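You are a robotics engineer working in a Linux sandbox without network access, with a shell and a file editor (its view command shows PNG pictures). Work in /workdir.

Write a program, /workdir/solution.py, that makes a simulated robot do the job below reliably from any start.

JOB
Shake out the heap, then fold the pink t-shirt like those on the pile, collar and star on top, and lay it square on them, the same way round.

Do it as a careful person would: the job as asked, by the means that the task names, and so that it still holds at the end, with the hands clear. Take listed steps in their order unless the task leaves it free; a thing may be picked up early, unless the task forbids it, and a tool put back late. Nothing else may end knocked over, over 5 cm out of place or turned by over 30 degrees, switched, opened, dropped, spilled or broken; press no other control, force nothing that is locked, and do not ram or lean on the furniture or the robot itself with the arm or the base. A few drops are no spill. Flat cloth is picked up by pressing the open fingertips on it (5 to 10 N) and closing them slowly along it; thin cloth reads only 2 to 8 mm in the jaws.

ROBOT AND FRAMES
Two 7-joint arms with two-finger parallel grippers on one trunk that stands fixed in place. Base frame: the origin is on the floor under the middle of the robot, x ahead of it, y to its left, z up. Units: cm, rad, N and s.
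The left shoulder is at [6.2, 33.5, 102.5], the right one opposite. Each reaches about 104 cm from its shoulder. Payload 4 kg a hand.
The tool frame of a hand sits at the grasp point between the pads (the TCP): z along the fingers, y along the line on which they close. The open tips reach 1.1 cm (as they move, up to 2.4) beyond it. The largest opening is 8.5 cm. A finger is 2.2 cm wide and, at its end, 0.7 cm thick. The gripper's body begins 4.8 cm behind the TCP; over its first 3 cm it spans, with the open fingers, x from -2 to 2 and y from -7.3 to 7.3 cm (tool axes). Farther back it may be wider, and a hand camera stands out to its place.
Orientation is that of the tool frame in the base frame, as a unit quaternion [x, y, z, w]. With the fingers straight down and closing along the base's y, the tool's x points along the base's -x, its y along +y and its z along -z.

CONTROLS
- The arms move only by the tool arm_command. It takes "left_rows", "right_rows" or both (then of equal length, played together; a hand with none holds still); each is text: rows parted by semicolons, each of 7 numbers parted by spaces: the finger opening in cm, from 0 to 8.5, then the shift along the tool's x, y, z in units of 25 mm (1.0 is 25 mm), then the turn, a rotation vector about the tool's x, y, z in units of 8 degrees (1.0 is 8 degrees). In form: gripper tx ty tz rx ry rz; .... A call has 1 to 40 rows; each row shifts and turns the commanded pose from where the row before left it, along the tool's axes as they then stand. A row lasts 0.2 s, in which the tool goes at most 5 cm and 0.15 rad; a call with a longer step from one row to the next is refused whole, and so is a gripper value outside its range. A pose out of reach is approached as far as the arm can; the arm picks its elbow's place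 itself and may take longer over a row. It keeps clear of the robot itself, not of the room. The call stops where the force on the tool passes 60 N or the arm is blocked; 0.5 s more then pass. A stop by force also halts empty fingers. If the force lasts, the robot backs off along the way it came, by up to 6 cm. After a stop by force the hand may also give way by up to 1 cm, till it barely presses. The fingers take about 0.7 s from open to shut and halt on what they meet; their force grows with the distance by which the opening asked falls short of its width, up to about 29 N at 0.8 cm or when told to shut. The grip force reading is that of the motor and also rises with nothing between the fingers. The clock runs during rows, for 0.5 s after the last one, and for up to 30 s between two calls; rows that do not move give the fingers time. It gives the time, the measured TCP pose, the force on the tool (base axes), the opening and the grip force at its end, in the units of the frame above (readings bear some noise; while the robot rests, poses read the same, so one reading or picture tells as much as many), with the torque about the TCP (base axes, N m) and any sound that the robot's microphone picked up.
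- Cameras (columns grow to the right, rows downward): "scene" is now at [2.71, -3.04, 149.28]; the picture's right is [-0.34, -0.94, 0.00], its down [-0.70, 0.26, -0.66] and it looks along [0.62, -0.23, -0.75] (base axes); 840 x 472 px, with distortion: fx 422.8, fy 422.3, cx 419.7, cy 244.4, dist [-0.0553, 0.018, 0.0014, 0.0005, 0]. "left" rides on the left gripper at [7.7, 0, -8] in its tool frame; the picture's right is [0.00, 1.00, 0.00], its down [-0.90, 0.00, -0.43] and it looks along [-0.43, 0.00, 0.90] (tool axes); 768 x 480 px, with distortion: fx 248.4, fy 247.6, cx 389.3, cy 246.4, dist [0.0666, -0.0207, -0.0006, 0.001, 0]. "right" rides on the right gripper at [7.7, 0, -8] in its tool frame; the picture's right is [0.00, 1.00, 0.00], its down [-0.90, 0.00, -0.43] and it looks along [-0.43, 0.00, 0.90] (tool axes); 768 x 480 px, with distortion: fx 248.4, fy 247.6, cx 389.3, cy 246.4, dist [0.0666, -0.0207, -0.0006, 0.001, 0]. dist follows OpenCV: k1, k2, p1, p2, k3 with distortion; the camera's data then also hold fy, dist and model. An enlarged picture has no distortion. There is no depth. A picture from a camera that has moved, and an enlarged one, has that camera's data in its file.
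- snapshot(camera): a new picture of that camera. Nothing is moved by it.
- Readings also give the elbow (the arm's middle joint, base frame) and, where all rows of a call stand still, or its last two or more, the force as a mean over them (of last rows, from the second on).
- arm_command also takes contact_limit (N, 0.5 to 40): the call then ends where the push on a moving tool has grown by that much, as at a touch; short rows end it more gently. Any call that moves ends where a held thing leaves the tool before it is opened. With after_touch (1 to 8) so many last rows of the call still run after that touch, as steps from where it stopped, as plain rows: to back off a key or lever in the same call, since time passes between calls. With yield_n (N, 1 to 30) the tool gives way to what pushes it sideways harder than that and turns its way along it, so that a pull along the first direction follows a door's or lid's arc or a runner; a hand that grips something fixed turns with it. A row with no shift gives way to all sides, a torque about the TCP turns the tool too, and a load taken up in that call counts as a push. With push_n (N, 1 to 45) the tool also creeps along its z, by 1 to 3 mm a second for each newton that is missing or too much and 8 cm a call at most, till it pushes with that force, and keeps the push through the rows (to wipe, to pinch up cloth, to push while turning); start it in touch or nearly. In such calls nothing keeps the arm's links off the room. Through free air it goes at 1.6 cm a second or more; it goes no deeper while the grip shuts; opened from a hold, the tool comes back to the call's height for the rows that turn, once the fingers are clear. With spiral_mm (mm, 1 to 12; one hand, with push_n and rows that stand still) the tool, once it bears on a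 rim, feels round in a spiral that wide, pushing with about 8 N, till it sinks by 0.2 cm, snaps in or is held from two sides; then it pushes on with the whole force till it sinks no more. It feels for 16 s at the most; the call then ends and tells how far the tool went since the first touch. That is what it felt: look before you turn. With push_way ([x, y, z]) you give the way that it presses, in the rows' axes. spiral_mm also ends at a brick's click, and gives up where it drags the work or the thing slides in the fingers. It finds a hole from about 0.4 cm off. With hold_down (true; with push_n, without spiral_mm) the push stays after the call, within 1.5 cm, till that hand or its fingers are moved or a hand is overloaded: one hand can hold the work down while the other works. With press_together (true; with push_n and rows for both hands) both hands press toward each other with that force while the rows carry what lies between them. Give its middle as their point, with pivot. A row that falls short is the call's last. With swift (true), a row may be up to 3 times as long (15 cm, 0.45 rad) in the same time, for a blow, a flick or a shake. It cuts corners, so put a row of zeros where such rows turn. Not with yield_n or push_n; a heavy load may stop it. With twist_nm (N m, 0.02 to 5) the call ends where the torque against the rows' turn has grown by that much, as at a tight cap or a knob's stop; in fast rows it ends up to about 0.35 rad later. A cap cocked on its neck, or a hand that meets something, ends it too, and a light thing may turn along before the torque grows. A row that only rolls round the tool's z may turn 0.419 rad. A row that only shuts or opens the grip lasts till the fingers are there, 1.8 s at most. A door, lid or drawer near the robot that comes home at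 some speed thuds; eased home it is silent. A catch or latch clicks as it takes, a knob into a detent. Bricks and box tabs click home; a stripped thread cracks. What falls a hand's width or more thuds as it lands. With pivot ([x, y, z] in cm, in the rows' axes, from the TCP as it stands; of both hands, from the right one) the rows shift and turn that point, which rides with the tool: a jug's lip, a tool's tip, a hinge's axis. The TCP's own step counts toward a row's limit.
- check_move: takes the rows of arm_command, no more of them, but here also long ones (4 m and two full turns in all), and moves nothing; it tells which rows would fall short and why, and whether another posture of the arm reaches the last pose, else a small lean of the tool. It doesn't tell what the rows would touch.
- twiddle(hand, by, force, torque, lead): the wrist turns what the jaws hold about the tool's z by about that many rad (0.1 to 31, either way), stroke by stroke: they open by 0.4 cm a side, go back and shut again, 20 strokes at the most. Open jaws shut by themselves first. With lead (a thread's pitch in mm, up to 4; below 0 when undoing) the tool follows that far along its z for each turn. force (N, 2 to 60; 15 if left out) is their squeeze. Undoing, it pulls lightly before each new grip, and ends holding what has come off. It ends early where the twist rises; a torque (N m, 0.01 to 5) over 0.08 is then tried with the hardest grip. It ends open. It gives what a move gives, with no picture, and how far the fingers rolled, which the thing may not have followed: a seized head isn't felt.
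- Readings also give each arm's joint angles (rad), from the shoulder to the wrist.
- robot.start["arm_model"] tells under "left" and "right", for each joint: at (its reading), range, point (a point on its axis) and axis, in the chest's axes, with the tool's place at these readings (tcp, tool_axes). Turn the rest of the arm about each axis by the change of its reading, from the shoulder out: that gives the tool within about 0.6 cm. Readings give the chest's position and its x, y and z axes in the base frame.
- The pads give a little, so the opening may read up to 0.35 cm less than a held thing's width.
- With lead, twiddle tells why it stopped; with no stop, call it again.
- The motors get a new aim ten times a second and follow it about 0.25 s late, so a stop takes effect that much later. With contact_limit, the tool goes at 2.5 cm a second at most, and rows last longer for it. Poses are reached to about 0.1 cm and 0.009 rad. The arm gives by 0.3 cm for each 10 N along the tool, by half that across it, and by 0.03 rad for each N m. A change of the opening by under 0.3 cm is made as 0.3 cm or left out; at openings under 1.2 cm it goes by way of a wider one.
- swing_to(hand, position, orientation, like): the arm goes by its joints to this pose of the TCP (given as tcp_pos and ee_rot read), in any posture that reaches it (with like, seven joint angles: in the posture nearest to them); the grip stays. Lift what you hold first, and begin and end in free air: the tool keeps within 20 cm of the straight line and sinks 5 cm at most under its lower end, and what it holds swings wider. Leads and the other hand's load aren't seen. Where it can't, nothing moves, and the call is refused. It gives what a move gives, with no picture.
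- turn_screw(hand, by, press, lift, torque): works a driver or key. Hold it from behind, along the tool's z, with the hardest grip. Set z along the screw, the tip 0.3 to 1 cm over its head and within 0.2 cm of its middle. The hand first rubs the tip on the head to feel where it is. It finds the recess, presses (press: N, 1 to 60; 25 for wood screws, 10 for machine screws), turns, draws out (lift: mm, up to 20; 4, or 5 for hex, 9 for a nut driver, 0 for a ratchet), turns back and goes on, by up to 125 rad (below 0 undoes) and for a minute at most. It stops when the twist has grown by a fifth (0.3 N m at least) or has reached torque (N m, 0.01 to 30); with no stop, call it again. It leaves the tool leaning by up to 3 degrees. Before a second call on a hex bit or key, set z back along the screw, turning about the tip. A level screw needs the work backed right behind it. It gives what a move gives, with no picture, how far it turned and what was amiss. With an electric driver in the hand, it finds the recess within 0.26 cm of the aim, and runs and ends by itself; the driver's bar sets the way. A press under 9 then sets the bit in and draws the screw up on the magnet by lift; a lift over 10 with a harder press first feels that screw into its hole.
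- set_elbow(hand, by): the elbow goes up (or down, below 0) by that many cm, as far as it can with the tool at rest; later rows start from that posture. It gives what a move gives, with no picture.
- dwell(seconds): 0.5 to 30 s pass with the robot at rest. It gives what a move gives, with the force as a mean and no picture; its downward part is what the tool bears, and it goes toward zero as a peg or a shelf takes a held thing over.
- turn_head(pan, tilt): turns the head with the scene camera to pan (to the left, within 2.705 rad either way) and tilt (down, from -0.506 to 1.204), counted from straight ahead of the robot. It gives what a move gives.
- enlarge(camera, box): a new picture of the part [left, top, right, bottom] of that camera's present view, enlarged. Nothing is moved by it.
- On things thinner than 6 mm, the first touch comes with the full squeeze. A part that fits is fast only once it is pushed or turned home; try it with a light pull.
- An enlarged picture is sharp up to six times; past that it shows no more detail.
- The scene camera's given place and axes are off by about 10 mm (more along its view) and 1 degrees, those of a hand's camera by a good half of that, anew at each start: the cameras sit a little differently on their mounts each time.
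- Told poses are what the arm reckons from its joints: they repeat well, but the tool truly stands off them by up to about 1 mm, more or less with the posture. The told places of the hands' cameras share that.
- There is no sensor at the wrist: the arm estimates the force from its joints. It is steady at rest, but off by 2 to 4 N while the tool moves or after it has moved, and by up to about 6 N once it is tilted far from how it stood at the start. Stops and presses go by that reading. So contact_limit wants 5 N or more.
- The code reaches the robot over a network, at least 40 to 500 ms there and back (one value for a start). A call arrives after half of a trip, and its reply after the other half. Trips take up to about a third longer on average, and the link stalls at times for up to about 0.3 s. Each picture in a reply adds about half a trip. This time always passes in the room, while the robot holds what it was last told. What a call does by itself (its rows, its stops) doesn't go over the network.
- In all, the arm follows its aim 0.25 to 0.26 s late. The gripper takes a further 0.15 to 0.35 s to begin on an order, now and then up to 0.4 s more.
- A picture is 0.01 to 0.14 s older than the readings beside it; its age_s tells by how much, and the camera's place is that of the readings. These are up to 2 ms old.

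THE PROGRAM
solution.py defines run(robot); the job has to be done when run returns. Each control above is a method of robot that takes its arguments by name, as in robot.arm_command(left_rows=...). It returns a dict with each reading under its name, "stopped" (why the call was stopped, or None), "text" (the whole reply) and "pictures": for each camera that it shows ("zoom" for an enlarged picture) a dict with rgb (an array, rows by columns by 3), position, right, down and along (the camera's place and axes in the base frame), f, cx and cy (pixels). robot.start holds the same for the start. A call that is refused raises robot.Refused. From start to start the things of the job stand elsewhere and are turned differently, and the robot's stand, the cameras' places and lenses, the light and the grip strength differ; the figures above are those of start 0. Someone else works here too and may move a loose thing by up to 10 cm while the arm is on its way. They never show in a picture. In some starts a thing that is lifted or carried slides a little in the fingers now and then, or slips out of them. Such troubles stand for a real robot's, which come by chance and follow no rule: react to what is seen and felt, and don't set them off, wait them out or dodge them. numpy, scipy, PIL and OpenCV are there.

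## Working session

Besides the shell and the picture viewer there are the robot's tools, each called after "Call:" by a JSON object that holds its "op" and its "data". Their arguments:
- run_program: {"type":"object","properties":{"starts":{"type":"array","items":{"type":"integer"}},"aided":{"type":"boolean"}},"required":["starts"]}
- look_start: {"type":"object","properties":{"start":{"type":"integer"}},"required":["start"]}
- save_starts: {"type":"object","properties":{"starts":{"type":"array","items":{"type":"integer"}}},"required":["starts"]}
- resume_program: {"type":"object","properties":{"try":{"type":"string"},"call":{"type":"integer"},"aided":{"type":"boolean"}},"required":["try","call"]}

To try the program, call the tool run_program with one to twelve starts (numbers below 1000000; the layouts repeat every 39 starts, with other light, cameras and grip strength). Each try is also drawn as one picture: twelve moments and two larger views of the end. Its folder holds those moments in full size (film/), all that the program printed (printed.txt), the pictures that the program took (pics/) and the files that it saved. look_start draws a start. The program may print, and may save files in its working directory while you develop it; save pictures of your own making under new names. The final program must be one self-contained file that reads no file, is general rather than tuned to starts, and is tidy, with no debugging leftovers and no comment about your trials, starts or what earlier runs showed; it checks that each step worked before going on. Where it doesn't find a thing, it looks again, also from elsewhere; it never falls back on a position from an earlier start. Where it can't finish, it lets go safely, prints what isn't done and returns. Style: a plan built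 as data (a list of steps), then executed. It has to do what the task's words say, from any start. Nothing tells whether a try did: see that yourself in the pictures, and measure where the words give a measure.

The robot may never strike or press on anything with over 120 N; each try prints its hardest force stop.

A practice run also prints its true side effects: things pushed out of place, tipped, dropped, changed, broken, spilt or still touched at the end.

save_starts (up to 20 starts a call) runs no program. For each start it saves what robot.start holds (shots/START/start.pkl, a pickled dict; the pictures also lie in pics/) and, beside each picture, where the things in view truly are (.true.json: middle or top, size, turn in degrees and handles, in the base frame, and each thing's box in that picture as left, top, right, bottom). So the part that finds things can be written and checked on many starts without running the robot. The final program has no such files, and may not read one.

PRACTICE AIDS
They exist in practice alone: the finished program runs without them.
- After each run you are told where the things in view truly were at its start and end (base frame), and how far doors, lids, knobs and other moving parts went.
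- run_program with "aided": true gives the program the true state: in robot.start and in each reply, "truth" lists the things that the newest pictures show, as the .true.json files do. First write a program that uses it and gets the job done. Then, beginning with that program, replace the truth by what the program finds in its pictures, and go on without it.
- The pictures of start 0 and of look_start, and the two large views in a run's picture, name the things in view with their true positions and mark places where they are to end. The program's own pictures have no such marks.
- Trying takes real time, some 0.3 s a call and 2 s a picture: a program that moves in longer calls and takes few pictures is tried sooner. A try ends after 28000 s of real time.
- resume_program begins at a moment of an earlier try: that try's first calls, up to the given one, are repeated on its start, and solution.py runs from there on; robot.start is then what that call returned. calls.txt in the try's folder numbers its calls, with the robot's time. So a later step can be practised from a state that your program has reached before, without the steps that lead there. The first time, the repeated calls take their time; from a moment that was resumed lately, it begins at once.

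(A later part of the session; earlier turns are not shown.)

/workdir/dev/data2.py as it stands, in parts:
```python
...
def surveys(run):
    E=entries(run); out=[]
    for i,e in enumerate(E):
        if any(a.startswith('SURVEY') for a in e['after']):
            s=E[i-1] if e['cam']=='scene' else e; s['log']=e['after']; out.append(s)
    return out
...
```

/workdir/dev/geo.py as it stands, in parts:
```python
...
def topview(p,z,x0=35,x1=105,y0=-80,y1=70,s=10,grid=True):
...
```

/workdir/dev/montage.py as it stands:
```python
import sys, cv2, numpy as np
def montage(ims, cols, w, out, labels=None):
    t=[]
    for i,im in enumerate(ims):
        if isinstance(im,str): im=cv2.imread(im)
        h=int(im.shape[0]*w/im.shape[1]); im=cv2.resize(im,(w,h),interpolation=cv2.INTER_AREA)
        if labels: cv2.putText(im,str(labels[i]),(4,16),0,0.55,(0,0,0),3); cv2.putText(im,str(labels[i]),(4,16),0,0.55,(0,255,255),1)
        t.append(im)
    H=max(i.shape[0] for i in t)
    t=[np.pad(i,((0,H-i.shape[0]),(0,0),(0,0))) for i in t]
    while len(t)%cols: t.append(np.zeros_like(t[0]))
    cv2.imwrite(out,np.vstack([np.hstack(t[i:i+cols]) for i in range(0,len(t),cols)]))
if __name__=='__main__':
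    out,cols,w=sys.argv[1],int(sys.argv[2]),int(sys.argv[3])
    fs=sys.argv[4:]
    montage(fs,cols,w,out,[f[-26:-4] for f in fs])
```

```bash
cd /workdir; cat dev/v_fin.py; cat dev/v_sb.py; cat dev/summ.py
```

```text
import sys,cv2,glob,numpy as np
ims=[]
for run in sorted(glob.glob('/workdir/runs/'+sys.argv[1]+'*'),key=lambda r:int(r.split('start')[-1])):
    f=sorted(glob.glob(run+'/pics/*_left.png'))
    a=cv2.resize(cv2.imread(f[-1])[105:315,295:485],(400,440),interpolation=cv2.INTER_CUBIC)
    cv2.putText(a,run.split('start')[-1],(4,22),0,.8,(255,255,255),2); ims.append(a)
while len(ims)%4: ims.append(np.zeros_like(ims[0]))
cv2.imwrite('/workdir/view/fin.png',np.vstack([np.hstack(ims[i:i+4]) for i in range(0,len(ims),4)]))
ims=[]
for run in sorted(glob.glob('/workdir/runs/'+sys.argv[1]+'*'),key=lambda r:int(r.split('start')[-1])):
    f=sorted(glob.glob(run+'/pics/*_zoom.png'))
    if not f: continue
    z=cv2.imread(f[-1]); h,w=z.shape[:2]; a=cv2.resize(z[h//5:h*3//4,w//14:w*7//16],(440,400),interpolation=cv2.INTER_AREA)
    cv2.putText(a,run.split('start')[-1],(4,22),0,.8,(255,255,255),2); ims.append(a)
if ims:
    while len(ims)%4: ims.append(np.zeros_like(ims[0]))
    cv2.imwrite('/workdir/view/fin2.png',np.vstack([np.hstack(ims[i:i+4]) for i in range(0,len(ims),4)]))
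import sys,cv2,glob,numpy as np
sys.path.insert(0,'/workdir/dev'); import data2
from geo import topview
cols=[]
for r in sys.argv[1:]:
    S=data2.surveys('/workdir/runs/'+r); last={}
    for e in S: last[e['step'].rsplit(' ',1)[0]]=e
    ims=[]
    for k,box in (('turn the left corner in',(66,96,-22,14)),('fold the left side in',(66,96,-22,14)),('fold the hem to the collar',(45,75,-22,14))):
        e=last[k]; im=topview(data2.pic(e),78.5,*box,s=9,grid=False)
        if 'C' in e:
            for q in e['C'][:2]: cv2.circle(im,(int((box[3]-q[1])*9),int((box[1]-q[0])*9)),3,(255,0,0),-1)
        for a in e['log']:
            if a.startswith('PINCH') and k.startswith('fold the left'):
                for v in eval(a[6:]).values(): cv2.drawMarker(im,(int((box[3]-v[0][1])*9),int((box[1]-v[0][0])*9)),(0,0,0),1,9,2)
        ims.append(im)
    im=np.vstack(ims); cv2.putText(im,r[-2:],(4,22),0,.8,(0,0,0),2); cols.append(im)
while len(cols)%6: cols.append(np.zeros_like(cols[0]))
cv2.imwrite('/workdir/view/sb.png',np.vstack([np.hstack(cols[i:i+6]) for i in range(0,len(cols),6)]))
import glob,re,sys,cv2,numpy as np
sys.path.insert(0,'/workdir/dev'); from montage import montage
n=sys.argv[1]; ims=[];lab=[]
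for run in sorted(glob.glob(f'/workdir/runs/{n}_start*')):
    L=open(run+'/log.txt').read().splitlines()
    s='';t=None
    for i,l in enumerate(L):
        w=l.split(' ')[0]
        if w in('HEM','TOP','PAIR','SINGLE'): s+={'HEM':'H','TOP':'T','PAIR':'p','SINGLE':'1'}[w]
        if w=='HANG' and 'True' in l and s and s[-1] in 'HT': s+='*'
        if w=='TROUBLE': s+='!' if 'back to' not in l else '<'
        if w=='STEP':
            for k,c in (('turn the right','a'),('turn the left','b'),('fold the right','c'),('fold the left','d'),('fold the hem','e'),('lay it','f')):
                if l[5:].startswith(k): s+=' '+c
        if w=='PILE': s+='(pile moved)'
    print(run.split('start')[-1],s)
    for l in L:
        if l.startswith('NEAT'): print('     ',l[:170])
    z=sorted(glob.glob(run+'/pics/*_zoom.png')); l=sorted(glob.glob(run+'/pics/*_left.png'))[-1]
    if z:
        a=cv2.imread(z[-1]); H,W=a.shape[:2]; a=a[int(.2*H):int(.8*H),int(.08*W):int(.08*W)+int(.6*H)]
        b=cv2.imread(l)[90:310,275:495]
        ims.append(np.hstack([cv2.resize(a,(330,330),interpolation=cv2.INTER_AREA),cv2.resize(b,(330,330),interpolation=cv2.INTER_CUBIC)])); lab.append(run.split('start')[-1])
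montage(ims,3,660,f'/workdir/view/end{n}.png',lab)
```

```bash
cd /workdir; cat dev/data2.py; python - <<'E'
import cv2,numpy as np
r='/workdir/runs/024_start94/pics/'
ims=[cv2.imread(r+f'{n:03d}_left.png') for n in (134,137,144,148)]
for im,n in zip(ims,(134,137,144,148)): cv2.putText(im,str(n),(4,22),0,.8,(255,255,255),2)
cv2.imwrite('/workdir/view/a.png',np.vstack([np.hstack(ims[:2]),np.hstack(ims[2:])]))
E
```

```text
import re,glob,os,json,sys,numpy as np,cv2
sys.path.insert(0,'/workdir/dev'); sys.path.insert(0,'/workdir')
from geo import load,topview,project
from montage import montage
from cal import fixed
def entries(run):
    pics=sorted(f for f in glob.glob(run+'/pics/*.png') if not os.path.basename(f).startswith('000'))
    out=[];i=0;T=None;before=[];err=np.zeros(6);step=''
    for ln in open(run+'/log.txt'):
        ln=ln.rstrip()
        if not ln: continue
        m=re.match(r'  T (\d+) (\w+) (\[\[.*?\]\]) (\[.*?\]) (\S+) (\S+)',ln)
        if m: T=dict(C=np.array(json.loads(m[3])),N=np.array(json.loads(m[4])),open=float(m[5]),top=float(m[6])); continue
        m=re.match(r'  P (\d+) (\w+) (\w+)',ln)
        if m:
            out.append(dict(call=int(m[1]),kind=m[2],cam=m[3],file=pics[i],after=[],before=before,err=err,step=step,**(T or {}))); i+=1; T=None; before=out[-1]['after']
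        else:
            if ln.startswith('mount') and not err.any(): err=np.array(json.loads(ln[6:ln.index(']')+1]))
            if ln.startswith('STEP'): step=ln[5:]
            if out: out[-1]['after'].append(ln)
    return out
def surveys(run):
    E=entries(run); out=[]
    for i,e in enumerate(E):
        if any(a.startswith('SURVEY') for a in e['after']):
            s=E[i-1] if e['cam']=='scene' else e; s['log']=e['after']; out.append(s)
    return out
def pic(e): 
    p=load(e['file']); return fixed(p,e['err']) if e['cam']=='left' and e['kind']=='snapshot' else p
def marked(e,z=77.5,s=5,box=(42,98,-42,22)):
    im=topview(pic(e),z,*box,s=s,grid=False); c=lambda q:(int((box[3]-q[1])*s),int((box[1]-q[0])*s))
    if 'C' in e:
        for k,q in enumerate(list(e['C'])+[e['N']]): cv2.circle(im,c(q),3,[(255,0,0),(255,0,0),(0,255,0),(0,255,0),(0,255,255)][k],-1 if q[2]>77.45 else 1)
    for a in e.get('log',[]):
        if a.startswith('PINCH'):
            for v in eval(a[6:]).values(): cv2.drawMarker(im,c(v[0]),(0,0,0),1,9,2)
    return im
def label(e): return f"{e['call']} "+' '.join(a.split()[0] for a in e.get('log',[]) if a.split()[0] in('HEM','TOP','PAIR','SINGLE','TROUBLE'))
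def story(runs,out,cols=8,w=230,pick=lambda e:True):
    ims=[];lab=[]
    for run in runs:
        S=[e for e in surveys(run) if pick(e)]
        for e in S: ims.append(marked(e)); lab.append(run.split('start')[-1]+':'+label(e))
        while len(ims)%cols: ims.append(np.zeros_like(ims[0])); lab.append('')
    montage(ims,cols,w,out,lab)
```

View /workdir/view/a.png

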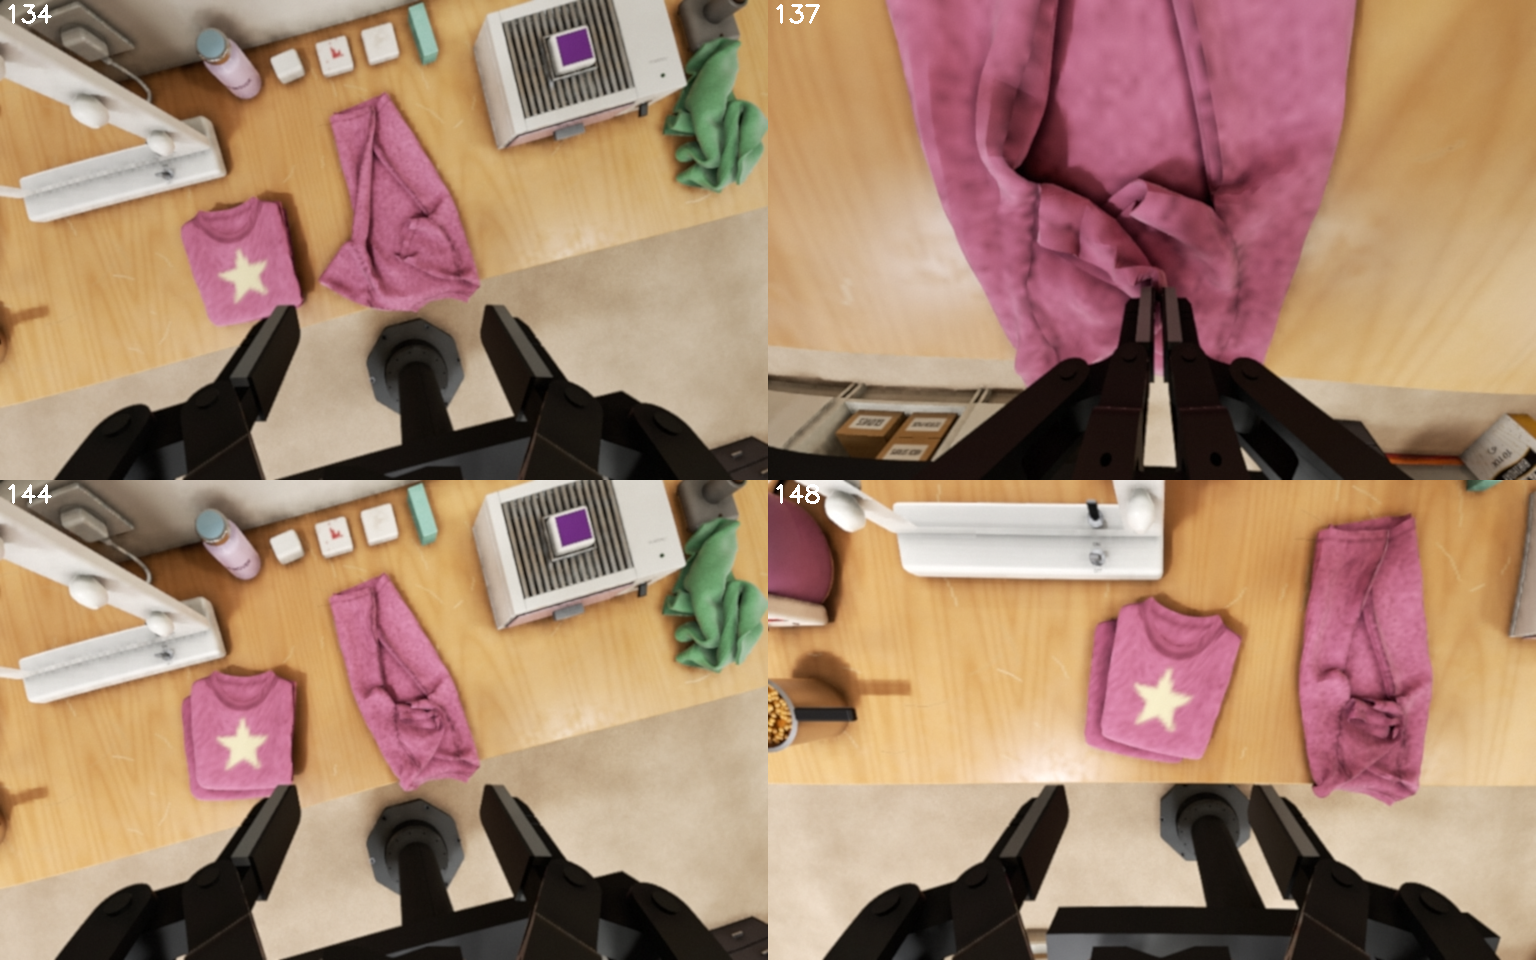

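```bash
cd /workdir; python dev/summ.py 024 | grep -v NEAT; for s in 83 84 85 86 87 88 89 90 91 92 93; do echo "== $s"; f=runs/024_start$s/log.txt; grep "^pile" $f | head -1; grep "^FLAT" $f | tail -1; awk '/STEP fold the right side/{p=1} p&&/^FLAP|^PINCH/{print} /STEP fold the hem/{p=0}' $f | tr '\n' ';' | cut -c1-420; echo; awk '/STEP fold the left side/{p=1;n=0} p&&/^EDGES/&&n<2{print;n++} /STEP fold the hem/{p=0}' $f; grep ^BUNDLE $f | tail -1; done
```

```text
83 pppHTH a b c d e f
84 pppHT*H a b c d e f
85 pTTTppppT*H a b c d e f
86 pT*H a b c d! d e f
87 pppp1pTHT a b c d e f
88 pTppH*HT a b! b c d! e f
89 pTHT*H a b c d e f
90 ppT*H a b c d e f
91 pppT*H a b c d e f
92 pH*HT* a b c d e f
93 pH*HTH a b c d e f
94 pppT*HTHTH a b c d(pile moved) e<11pT*H a b c!<TTpT*H a b c d e f
== 83
pile [67.11, 39.02] -0.01 22.1 18.4 80.34 star [-2.48, 0.17] 37.5
FLAT? 0.53 neck 0.26 off [-1.08, -1.12] -2.21 long 43.29 top -0.07 sleeves -20.18 17.6 narrowest 30.9
PINCH {'right': ([59.9, -19.3], [0.0, 0.03, -1.0], -2)};FLAP right 0.0 2.0;FLAP right -3.4 0.3;PINCH {'left': ([59.6, 12.1], [-0.0, -0.03, -1.0], -2)};FLAP left 1.4 0.95;FLAP left -0.21 0.2;

EDGES left [0.6, 0.7, 1.1, 1.0, 0.8, 0.7, 0.8, 0.7, 0.4, -0.1, -0.7, -1.2] 43.3 [0.6, 1.3]
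EDGES right [-0.5, -0.1, -0.0, 0.4, 0.5, 0.4, 0.5, 0.2, -0.2, -0.6, -1.2, -1.8] 43.3 [0.6, 1.3]
BUNDLE [12.71, -0.37] -1.91 -1.6 0.3 0.97 23.0
== 84
pile [65.74, 25.02] 0.15 21.8 18.8 80.42 star [-2.43, -0.07] 39.94
FLAT? 0.48 neck 0.45 off [-0.75, 0.38] -0.98 long 43.37 top 0.14 sleeves -20.24 21.12 narrowest 31.4
PINCH {'right': ([59.2, -22.8], [-0.0, 0.03, -1.0], 3)};FLAP right 1.0 0.05;PINCH {'left': ([59.7, 10.8], [0.0, -0.03, -1.0], 3)};FLAP left -0.96 0.25;

EDGES left [-0.4, -0.1, 0.0, 0.6, 0.9, 1.0, 1.0, 0.6, 0.1, -0.3, -0.7, -1.2] 43.5 [0.9, 1.5]
EDGES right [-0.4, 0.0, 0.2, 0.2, -0.2, -0.2, -0.5, -1.1, -1.7, -2.0, -2.5, -3.1] 43.5 [0.9, 1.5]
BUNDLE [12.33, -0.39] 0.62 -1.5 -1.1 0.97 22.6
== 85
pile [65.89, 29.73] 1.09 22.0 18.7 80.36 star [-2.39, 0.08] 38.5
FLAT? 0.52 neck 0.29 off [-1.82, -0.68] -0.16 long 43.73 top 0.33 sleeves -22.0 21.0 narrowest 31.6
PINCH {'right': ([59.9, -22.6], [0.0, 0.03, -1.0], 0)};FLAP right -0.4 -0.25;PINCH {'left': ([60.7, 10.9], [-0.0, -0.03, -1.0], 0)};FLAP left 0.3 0.15;

EDGES left [-0.4, -0.2, 0.2, 0.5, 1.1, 1.1, 0.6, 0.1, -0.4, -1.1, -1.1, -1.6] 44.0 [1.0, 2.4]
EDGES right [-0.8, -0.3, -0.3, 0.0, -0.1, -0.1, -0.3, -0.8, -1.3, -1.9, -2.6, -2.9] 44.0 [1.0, 2.4]
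BUNDLE [12.65, 0.06] 1.32 -1.5 -1.2 0.97 23.0
== 86
pile [66.1, 35.32] -1.85 21.8 18.4 80.92 star [-2.53, 0.18] 43.38
FLAT? 0.5 neck 0.33 off [-1.32, -1.62] -1.41 long 43.77 top -0.01 sleeves -20.49 20.22 narrowest 31.1
PINCH {'right': ([59.5, -19.9], [0.0, 0.03, -1.0], -1)};FLAP right 0.4 0.5;FLAP right -0.45 0.35;PINCH {'left': ([58.4, 12.2], [-0.0, -0.03, -1.0], -1)};PINCH {'left': ([58.5, 8.8], [0.0, 0.0, -1.0], -1)};FLAP left 3.8 0.15;

EDGES left [4.8, 8.7, 7.9, 6.6, 4.6, 2.5, 0.8, 0.2, -0.3, -0.7, -1.1, -1.8] 43.8 [0.7, 1.2]
EDGES right [-0.1, 0.7, 0.8, 1.0, 0.9, 0.8, 0.5, 0.2, -0.4, -0.9, -1.3, -1.9] 43.8 [0.7, 1.2]
EDGES left [-0.1, -0.5, -0.1, 0.4, 0.4, 0.5, 0.6, 0.2, -0.3, -0.7, -1.1, -1.8] 43.8 [1.0, 0.7]
EDGES right [-0.1, 0.7, 0.8, 1.0, 0.9, 0.8, 0.5, 0.2, -0.4, -1.0, -1.3, -1.9] 43.8 [1.0, 0.7]
BUNDLE [12.01, -1.01] -0.08 -1.4 0.2 0.98 22.3
== 87
pile [67.05, 35.43] -0.95 22.1 18.4 80.96 star [-2.49, 0.2] 37.06
FLAT? 0.79 neck 0.5 off [-1.32, 0.92] 0.48 long 43.69 top 0.51 sleeves -19.13 20.85 narrowest 31.9
PINCH {'right': ([58.0, -16.2], [-0.0, 0.03, -1.0], 0)};FLAP right 2.6 1.0;FLAP right 0.9 0.85;FLAP right -0.54 0.35;PINCH {'left': ([61.1, 14.9], [0.0, -0.03, -1.0], 0)};FLAP left -0.8 0.6;FLAP left -1.82 0.45;FLAP left -2.58 0.25;

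EDGES left [-0.7, -0.5, -0.0, -0.0, 0.4, 0.4, 0.4, -0.1, -0.6, -0.9, -1.4, -1.9] 43.5 [0.9, 0.9]
EDGES right [0.3, 0.6, 0.8, 1.1, 1.1, 0.9, 0.7, 0.2, -0.3, -0.7, -1.2, -1.7] 43.5 [0.9, 0.9]
BUNDLE [12.42, -0.55] 0.2 -1.5 -0.8 0.97 22.8
== 88
pile [66.29, 37.89] 2.7 22.1 18.3 80.44 star [-2.51, 0.14] 40.25
FLAT? 0.46 neck 0.52 off [-2.25, -0.33] 0.57 long 42.71 top 0.2 sleeves -18.35 19.69 narrowest 31.3
PINCH {'right': ([57.6, -18.4], [-0.0, 0.03, -1.0], 1)};FLAP right 1.6 0.75;FLAP right 0.32 -0.1;PINCH {'left': ([58.1, 12.8], [0.0, -0.03, -1.0], 1)};

EDGES left [1.1, 1.3, 1.7, 1.5, 1.8, 1.5, 1.2, 0.4, -0.1, -0.9, -1.5, -2.0] 42.7 [0.3, 1.6]
EDGES right [-0.4, -0.1, 0.1, 0.2, 0.5, 0.4, 0.3, -0.0, -0.4, -0.9, -1.4, -1.8] 42.7 [0.3, 1.6]
BUNDLE [12.41, 0.24] -3.06 -1.4 0.8 0.95 22.9
== 89
pile [66.48, 27.02] -3.31 22.1 18.8 80.7 star [-2.43, -0.01] 39.0
FLAT? 0.55 neck 0.73 off [-1.25, 0.57] -1.41 long 43.78 top 0.09 sleeves -23.79 20.98 narrowest 31.7
PINCH {'right': ([61.8, -24.1], [-0.0, 0.03, -1.0], 1)};FLAP right -1.9 0.6;FLAP right -2.92 0.45;FLAP right -3.69 0.2;PINCH {'left': ([60.1, 12.2], [0.0, -0.03, -1.0], 1)};FLAP left -0.8 1.0;FLAP left -2.5 0.85;FLAP left -3.95 0.35;

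EDGES left [-0.8, -0.3, -0.1, 0.1, 0.3, 0.5, 0.2, -0.3, -0.9, -1.2, -1.7, -2.0] 43.8 [0.6, 1.9]
EDGES right [-0.0, 0.2, 0.5, 0.6, 0.4, -0.1, -0.3, -1.0, -1.7, -2.1, -2.8, -3.3] 43.8 [0.6, 1.9]
BUNDLE [12.48, -0.19] 0.38 -2.0 -1.2 0.95 22.6
== 90
pile [66.53, 28.4] 7.22 22.0 18.8 80.68 star [-2.41, -0.02] 37.31
FLAT? 0.72 neck 0.48 off [-1.63, -0.41] -1.01 long 43.65 top 0.1 sleeves -21.45 21.07 narrowest 31.9
PINCH {'right': ([60.8, -21.8], [-0.0, 0.03, -1.0], 0)};FLAP right 1.0 1.2;FLAP right -1.04 1.2;FLAP right -3.08 0.5;PINCH {'left': ([59.5, 10.8], [0.0, -0.03, -1.0], 0)};FLAP left -0.1 0.8;FLAP left -1.46 0.85;FLAP left -2.9 0.55;

EDGES left [-1.2, -0.7, -0.5, -0.2, -0.0, -0.0, -0.0, -0.5, -1.0, -1.3, -1.8, -2.3] 43.8 [0.8, 1.3]
EDGES right [-0.9, -0.3, 0.2, 0.4, 0.4, 0.2, 0.0, -0.5, -1.0, -1.5, -2.0, -2.5] 43.8 [0.8, 1.3]
BUNDLE [12.01, -0.44] -0.89 -1.0 -1.5 0.97 22.5
== 91
pile [65.99, 23.35] 4.92 21.7 18.8 80.76 star [-2.4, -0.18] 38.88
FLAT? 0.36 neck 1.02 off [-1.15, -0.18] 0.18 long 42.76 top -0.66 sleeves -18.42 21.56 narrowest 29.7
PINCH {'right': ([57.9, -25.2], [-0.0, 0.03, -1.0], 8)};FLAP right 2.1 0.05;PINCH {'left': ([55.9, 7.7], [0.0, -0.03, -1.0], 8)};FLAP left -1.3 0.5;FLAP left -2.15 0.15;

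EDGES left [-0.6, -0.3, -0.0, 0.3, 0.1, 0.2, -0.0, -0.4, -0.9, -1.6, -2.0, -2.7] 42.8 [-0.5, 2.4]
EDGES right [-0.0, -0.1, 0.1, 0.3, 0.3, 0.0, -0.4, -0.6, -1.0, -1.3, -1.7, -2.0] 42.8 [-0.5, 2.4]
BUNDLE [12.28, 0.01] 0.46 -1.8 -1.5 0.98 22.4
== 92
pile [66.77, 31.94] 3.54 22.1 18.5 80.27 star [-2.46, 0.19] 36.75
FLAT? 0.51 neck 0.63 off [-1.66, 0.83] 1.19 long 43.07 top 0.41 sleeves -24.42 19.15 narrowest 31.6
PINCH {'right': ([62.7, -22.1], [-0.0, 0.03, -1.0], 1)};FLAP right -1.9 0.85;FLAP right -3.34 0.85;FLAP right -4.79 0.6;PINCH {'left': ([59.1, 11.8], [0.0, -0.03, -1.0], 1)};FLAP left 0.9 1.15;FLAP left -1.05 0.4;

EDGES left [-0.5, -0.1, 0.2, 0.7, 0.8, 0.9, 0.7, 0.6, 0.0, -0.2, -0.9, -1.1] 43.2 [1.0, 1.4]
EDGES right [-0.8, -0.5, 0.0, 0.3, 0.7, 0.5, 0.3, -0.3, -0.8, -1.2, -1.6, -2.1] 43.2 [1.0, 1.4]
BUNDLE [12.43, -0.58] -0.06 -1.6 -0.3 0.97 22.7
== 93
pile [66.9, 24.61] 6.24 21.4 18.5 80.64 star [-2.48, -0.19] 43.5
FLAT? 0.4 neck 0.85 off [-1.35, -0.6] -1.12 long 42.76 top -0.21 sleeves -18.64 21.49 narrowest 30.6
PINCH {'right': ([58.2, -24.6], [-0.0, 0.03, -1.0], 5)};FLAP right 1.1 -0.45;PINCH {'left': ([57.4, 8.1], [0.0, -0.03, -1.0], 5)};FLAP left -0.7 0.65;FLAP left -1.81 0.5;FLAP left -2.66 0.35;

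EDGES left [-0.5, -0.2, 0.0, 0.2, 0.3, 0.5, 0.3, 0.0, -0.5, -0.8, -1.4, -1.7] 42.9 [0.2, 2.2]
EDGES right [-0.4, -0.4, -0.2, -0.2, 0.2, 0.3, 0.2, -0.2, -0.6, -1.4, -1.8, -2.3] 42.9 [0.2, 2.2]
BUNDLE [12.0, -0.41] -2.17 -1.9 -0.8 0.98 21.8
```

```bash
cd /workdir; cat > dev/v_neck.py <<'E'
import sys,cv2,glob,numpy as np
sys.path.insert(0,'/workdir/dev'); import data2
from geo import topview
rows=[]
for r in sys.argv[1:]:
    S=data2.surveys('/workdir/runs/'+r); last={}
    for e in S: last[e['step'].rsplit(' ',1)[0]]=e
    ims=[]
    for k in ('spread it face down','turn the left corner in','fold the left side in','fold the hem to the collar'):
        box=(43,73,-31,17)
        e=last[k]; im=topview(data2.pic(e),77.8,*box,s=8,grid=False)
        ims.append(im)
    f=sorted(glob.glob('/workdir/runs/'+r+'/pics/*_left.png'))
    ims.append(cv2.resize(cv2.imread(f[-1])[105:315,295:485],(218,240),interpolation=cv2.INTER_CUBIC))
    im=np.hstack(ims); cv2.putText(im,r[-2:],(4,22),0,.8,(0,0,0),2); rows.append(im)
cv2.imwrite('/workdir/view/neck.png',np.vstack(rows))
E
python dev/v_neck.py 024_start{88,89,91,94,85,93}
```

```text
(no output)
```

View /workdir/view/neck.png

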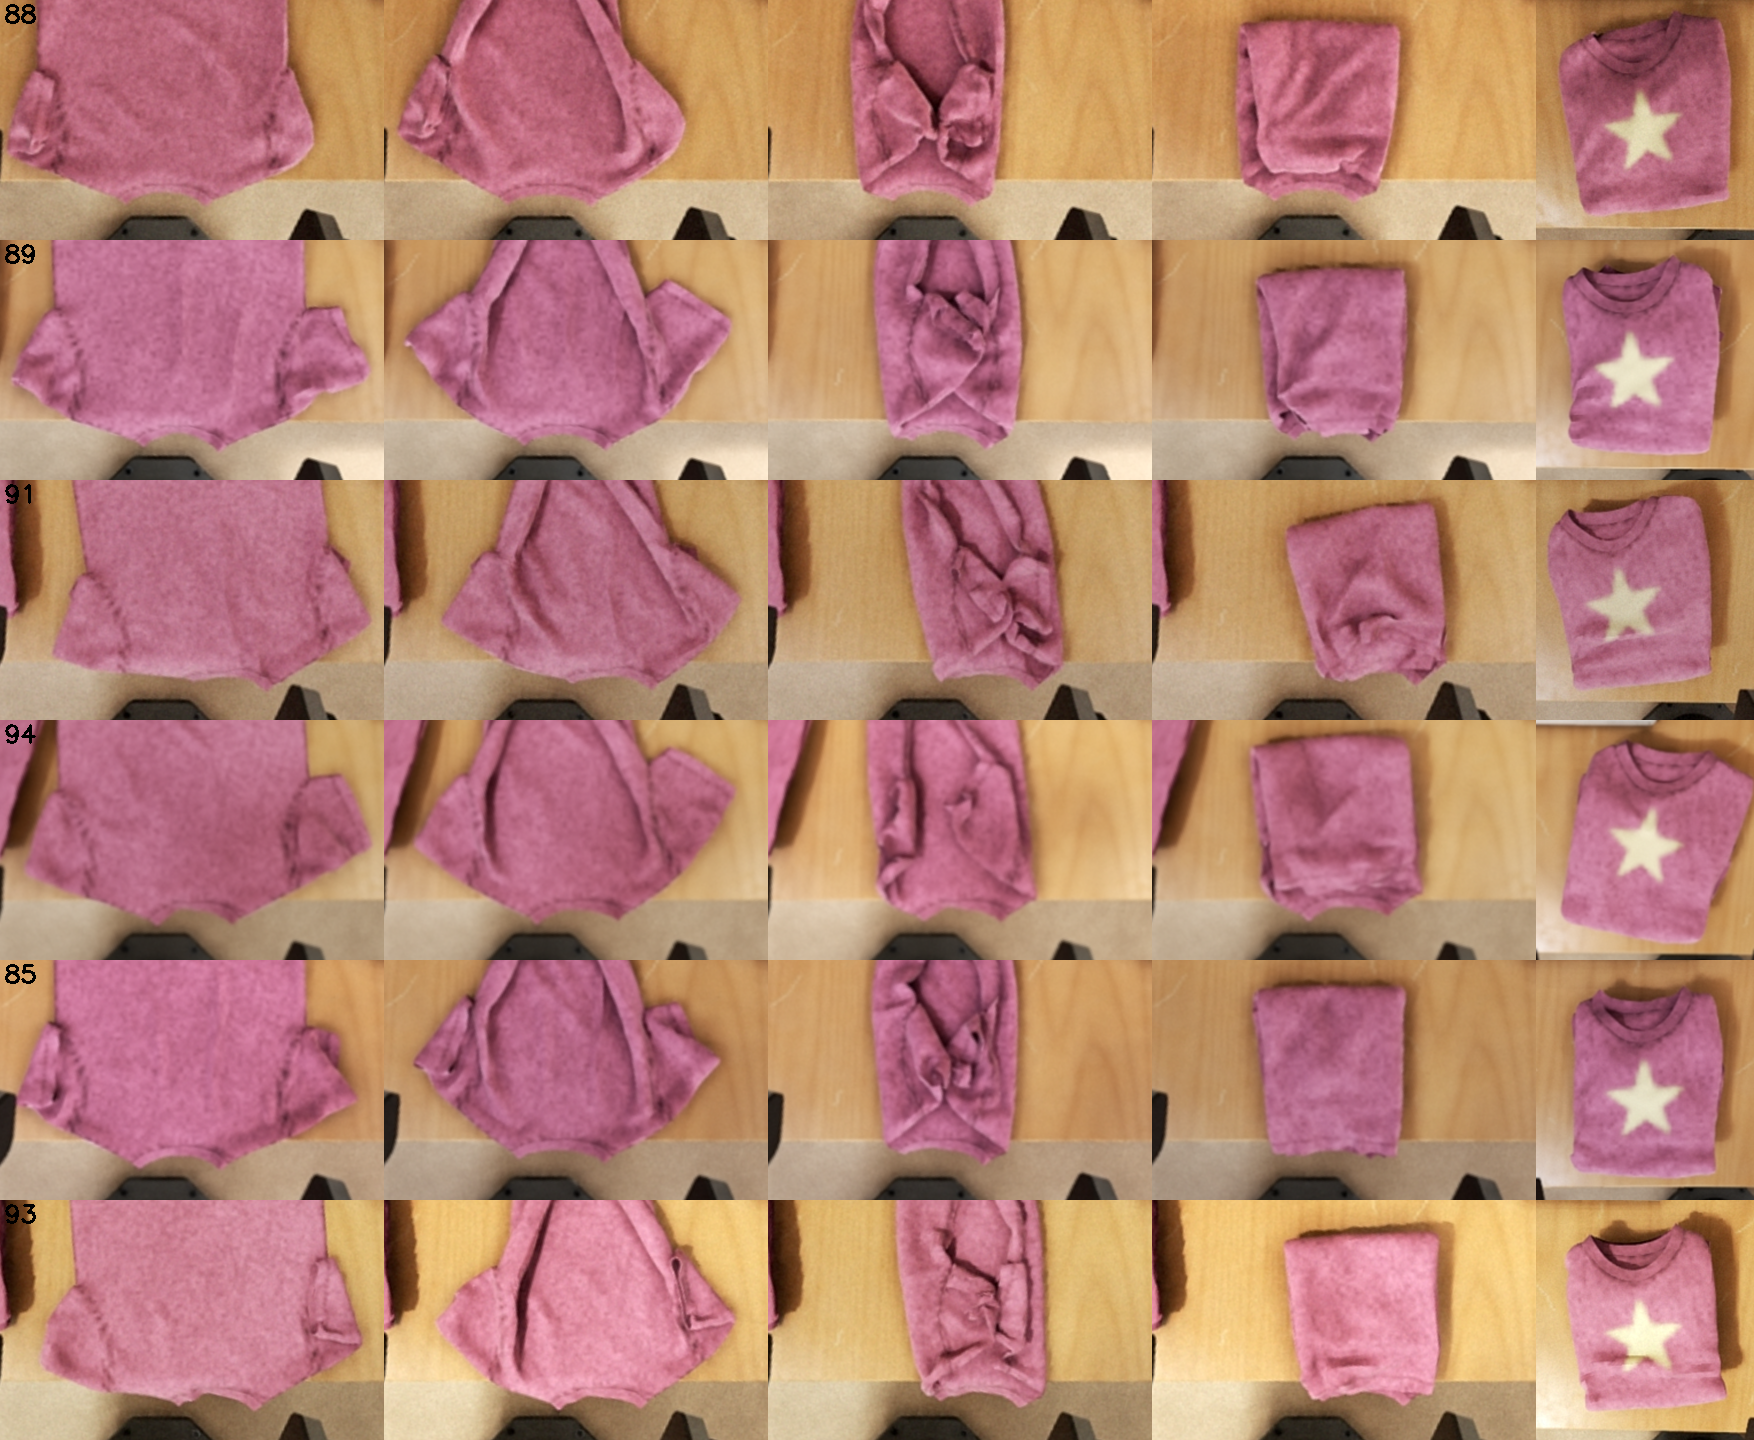

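```bash
cd /workdir; ls runs/024_start91 runs/023_start71; cat dev/skew.py; grep -H "NEAT" runs/023_start*/log.txt runs/017_start*/log.txt | sed 's/runs\/0.._start//; s/\/log.txt//' | cut -c1-200; python dev/v_fin.py 023
```

```text
runs/023_start71:
calls.txt
film
film.png
log.txt
pics
printed.txt
solution.py

runs/024_start91:
calls.txt
film
film.png
log.txt
pics
printed.txt
solution.py
import sys,re,glob,json,numpy as np
sys.path.insert(0,'/workdir/dev'); import data2
for run in sorted(sum((glob.glob('/workdir/runs/'+a+'*') for a in sys.argv[1:]),[])):
    L=open(run+'/log.txt').read().splitlines()
    idx=[i for i,l in enumerate(L) if l.startswith('STEP lay it')]
    if not idx: continue
    S=L[idx[0]:]
    p=[[float(x) for x in re.findall(r'-?[\d.]+',l)] for l in S if l.startswith('pile')][0]
    a=np.radians(p[2]); M=np.array([[np.cos(a),np.sin(a)],[-np.sin(a),np.cos(a)]]); o=np.array(p[:2])
    E=[e for e in data2.entries(run) if e['step'].startswith('lay it') and 'C' in e]
    hang=[e for e in E if e['top']>95]
    if not hang: continue
    P=[l for l in S if l.startswith('PINCH')][0]; g=np.mean([v[0] for v in eval(P[6:]).values()],0)
    T=[l for l in S if l.startswith('  T')][-1]; C=np.array(eval(T[T.index('{'):])['corners'])
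    c=(C[:,:2]-o)@M.T; c=c[np.lexsort((c[:,1],c[:,0]>0))]
    print(run[-11:],f"pile y {p[1]:.0f} yaw {p[2]:5.1f} | bundle neck-grip y {E[0]['N'][1]-g[1]:5.1f} hang {(M@(hang[-1]['N'][:2]-o)).round(1)} final {(M@(E[-1]['N'][:2]-o)).round(1)} corners {c.round(1).tolist()}")
71:NEAT? rise 3.7 edges 0.93 size -0.3 -0.1 sticks 0.41 star [1.69, -0.05] centre [-0.67, 0.48] turn 0.7
72:NEAT? rise 3.71 edges 0.99 size 0.0 0.4 sticks 0.32 star [0.36, 0.62] centre [-0.47, 0.44] turn 1.9
73:NEAT? rise 3.11 edges 1.61 size 0.6 1.2 sticks 0.27 star [1.01, -0.06] centre [-0.18, 0.33] turn 3.58
74:NEAT? rise 4.04 edges 0.88 size -0.3 -0.1 sticks 0.32 star [0.46, 0.39] centre [-0.37, 0.66] turn 0.85
75:NEAT? rise 3.62 edges 1.3 size -0.2 0.3 sticks 0.26 star [0.11, -1.1] centre [-0.66, 0.33] turn 3.19
76:NEAT? rise 3.15 edges 1.38 size 0.0 1.2 sticks 0.57 star [2.04, -0.31] centre [-0.04, 0.71] turn 0.4
77:NEAT? rise 3.36 edges 0.71 size -0.5 0.0 sticks 0.22 star [0.33, 1.5] centre [-0.46, 0.48] turn 0.05
78:NEAT? rise 3.65 edges 1.31 size -0.3 1.3 sticks 1.01 star [2.53, 0.01] centre [-0.19, 0.13] turn 2.9
79:NEAT? rise 3.69 edges 0.95 size -0.1 -0.9 sticks 0.27 star [1.2, -0.75] centre [-0.2, 0.45] turn -0.27
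80:NEAT? rise 3.41 edges 1.34 size -0.3 0.9 sticks 0.19 star [0.41, 0.1] centre [-0.63, 0.33] turn 3.05
81:NEAT? rise 3.79 edges 0.59 size -0.1 -0.6 sticks 0.41 star [1.4, -0.72] centre [-0.44, 0.02] turn -0.67
82:NEAT? rise 3.13 edges 0.86 size 1.1 0.8 sticks 0.17 star [1.58, 0.59] centre [-0.2, 0.41] turn 0.25
59:NEAT? rise 3.89 edges 0.77 size 0.7 -1.0 sticks 0.24 star [1.42, -0.61] centre [-0.06, -0.04] turn -1.16
60:NEAT? rise 3.08 edges 2.11 size 1.7 1.4 sticks 0.27 star [0.84, -0.31] centre [-0.78, -0.01] turn 2.86
61:NEAT? rise 4.37 edges 1.32 size 0.1 -0.2 sticks 0.23 star [1.45, -0.71] centre [-0.8, -0.48] turn -3.08
62:NEAT? rise 2.98 edges 0.74 size -0.3 0.2 sticks 0.65 star [0.63, -0.59] centre [-0.31, 0.05] turn 1.7
63:NEAT? rise 3.37 edges 0.74 size 1.1 0.9 sticks 0.59 star [2.64, -0.19] centre [0.15, -0.01] turn -0.24
64:NEAT? rise 3.5 edges 0.94 size 0.4 -0.6 sticks 0.4 star [1.79, -0.38] centre [0.01, -0.36] turn -1.43
66:NEAT? rise 3.5 edges 1.27 size 0.6 -0.6 sticks 0.67 star [2.33, 0.73] centre [0.67, 0.26] turn 1.98
67:NEAT? rise 3.2 edges 1.32 size 1.5 0.5 sticks 0.37 star [1.35, 1.19] centre [0.26, 0.52] turn 1.93
68:NEAT? rise 3.57 edges 0.91 size 0.3 0.5 sticks 0.35 star [0.83, -0.15] centre [0.1, -0.36] turn -1.61
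69:NEAT? rise 4.03 edges 1.32 size -0.7 -0.3 sticks 1.17 star [1.79, 0.71] centre [-0.83, 0.88] turn -0.88
70:NEAT? rise 3.85 edges 0.51 size 0.0 0.2 sticks 0.22 star [1.03, -0.78] centre [-0.43, -0.18] turn -0.52
```

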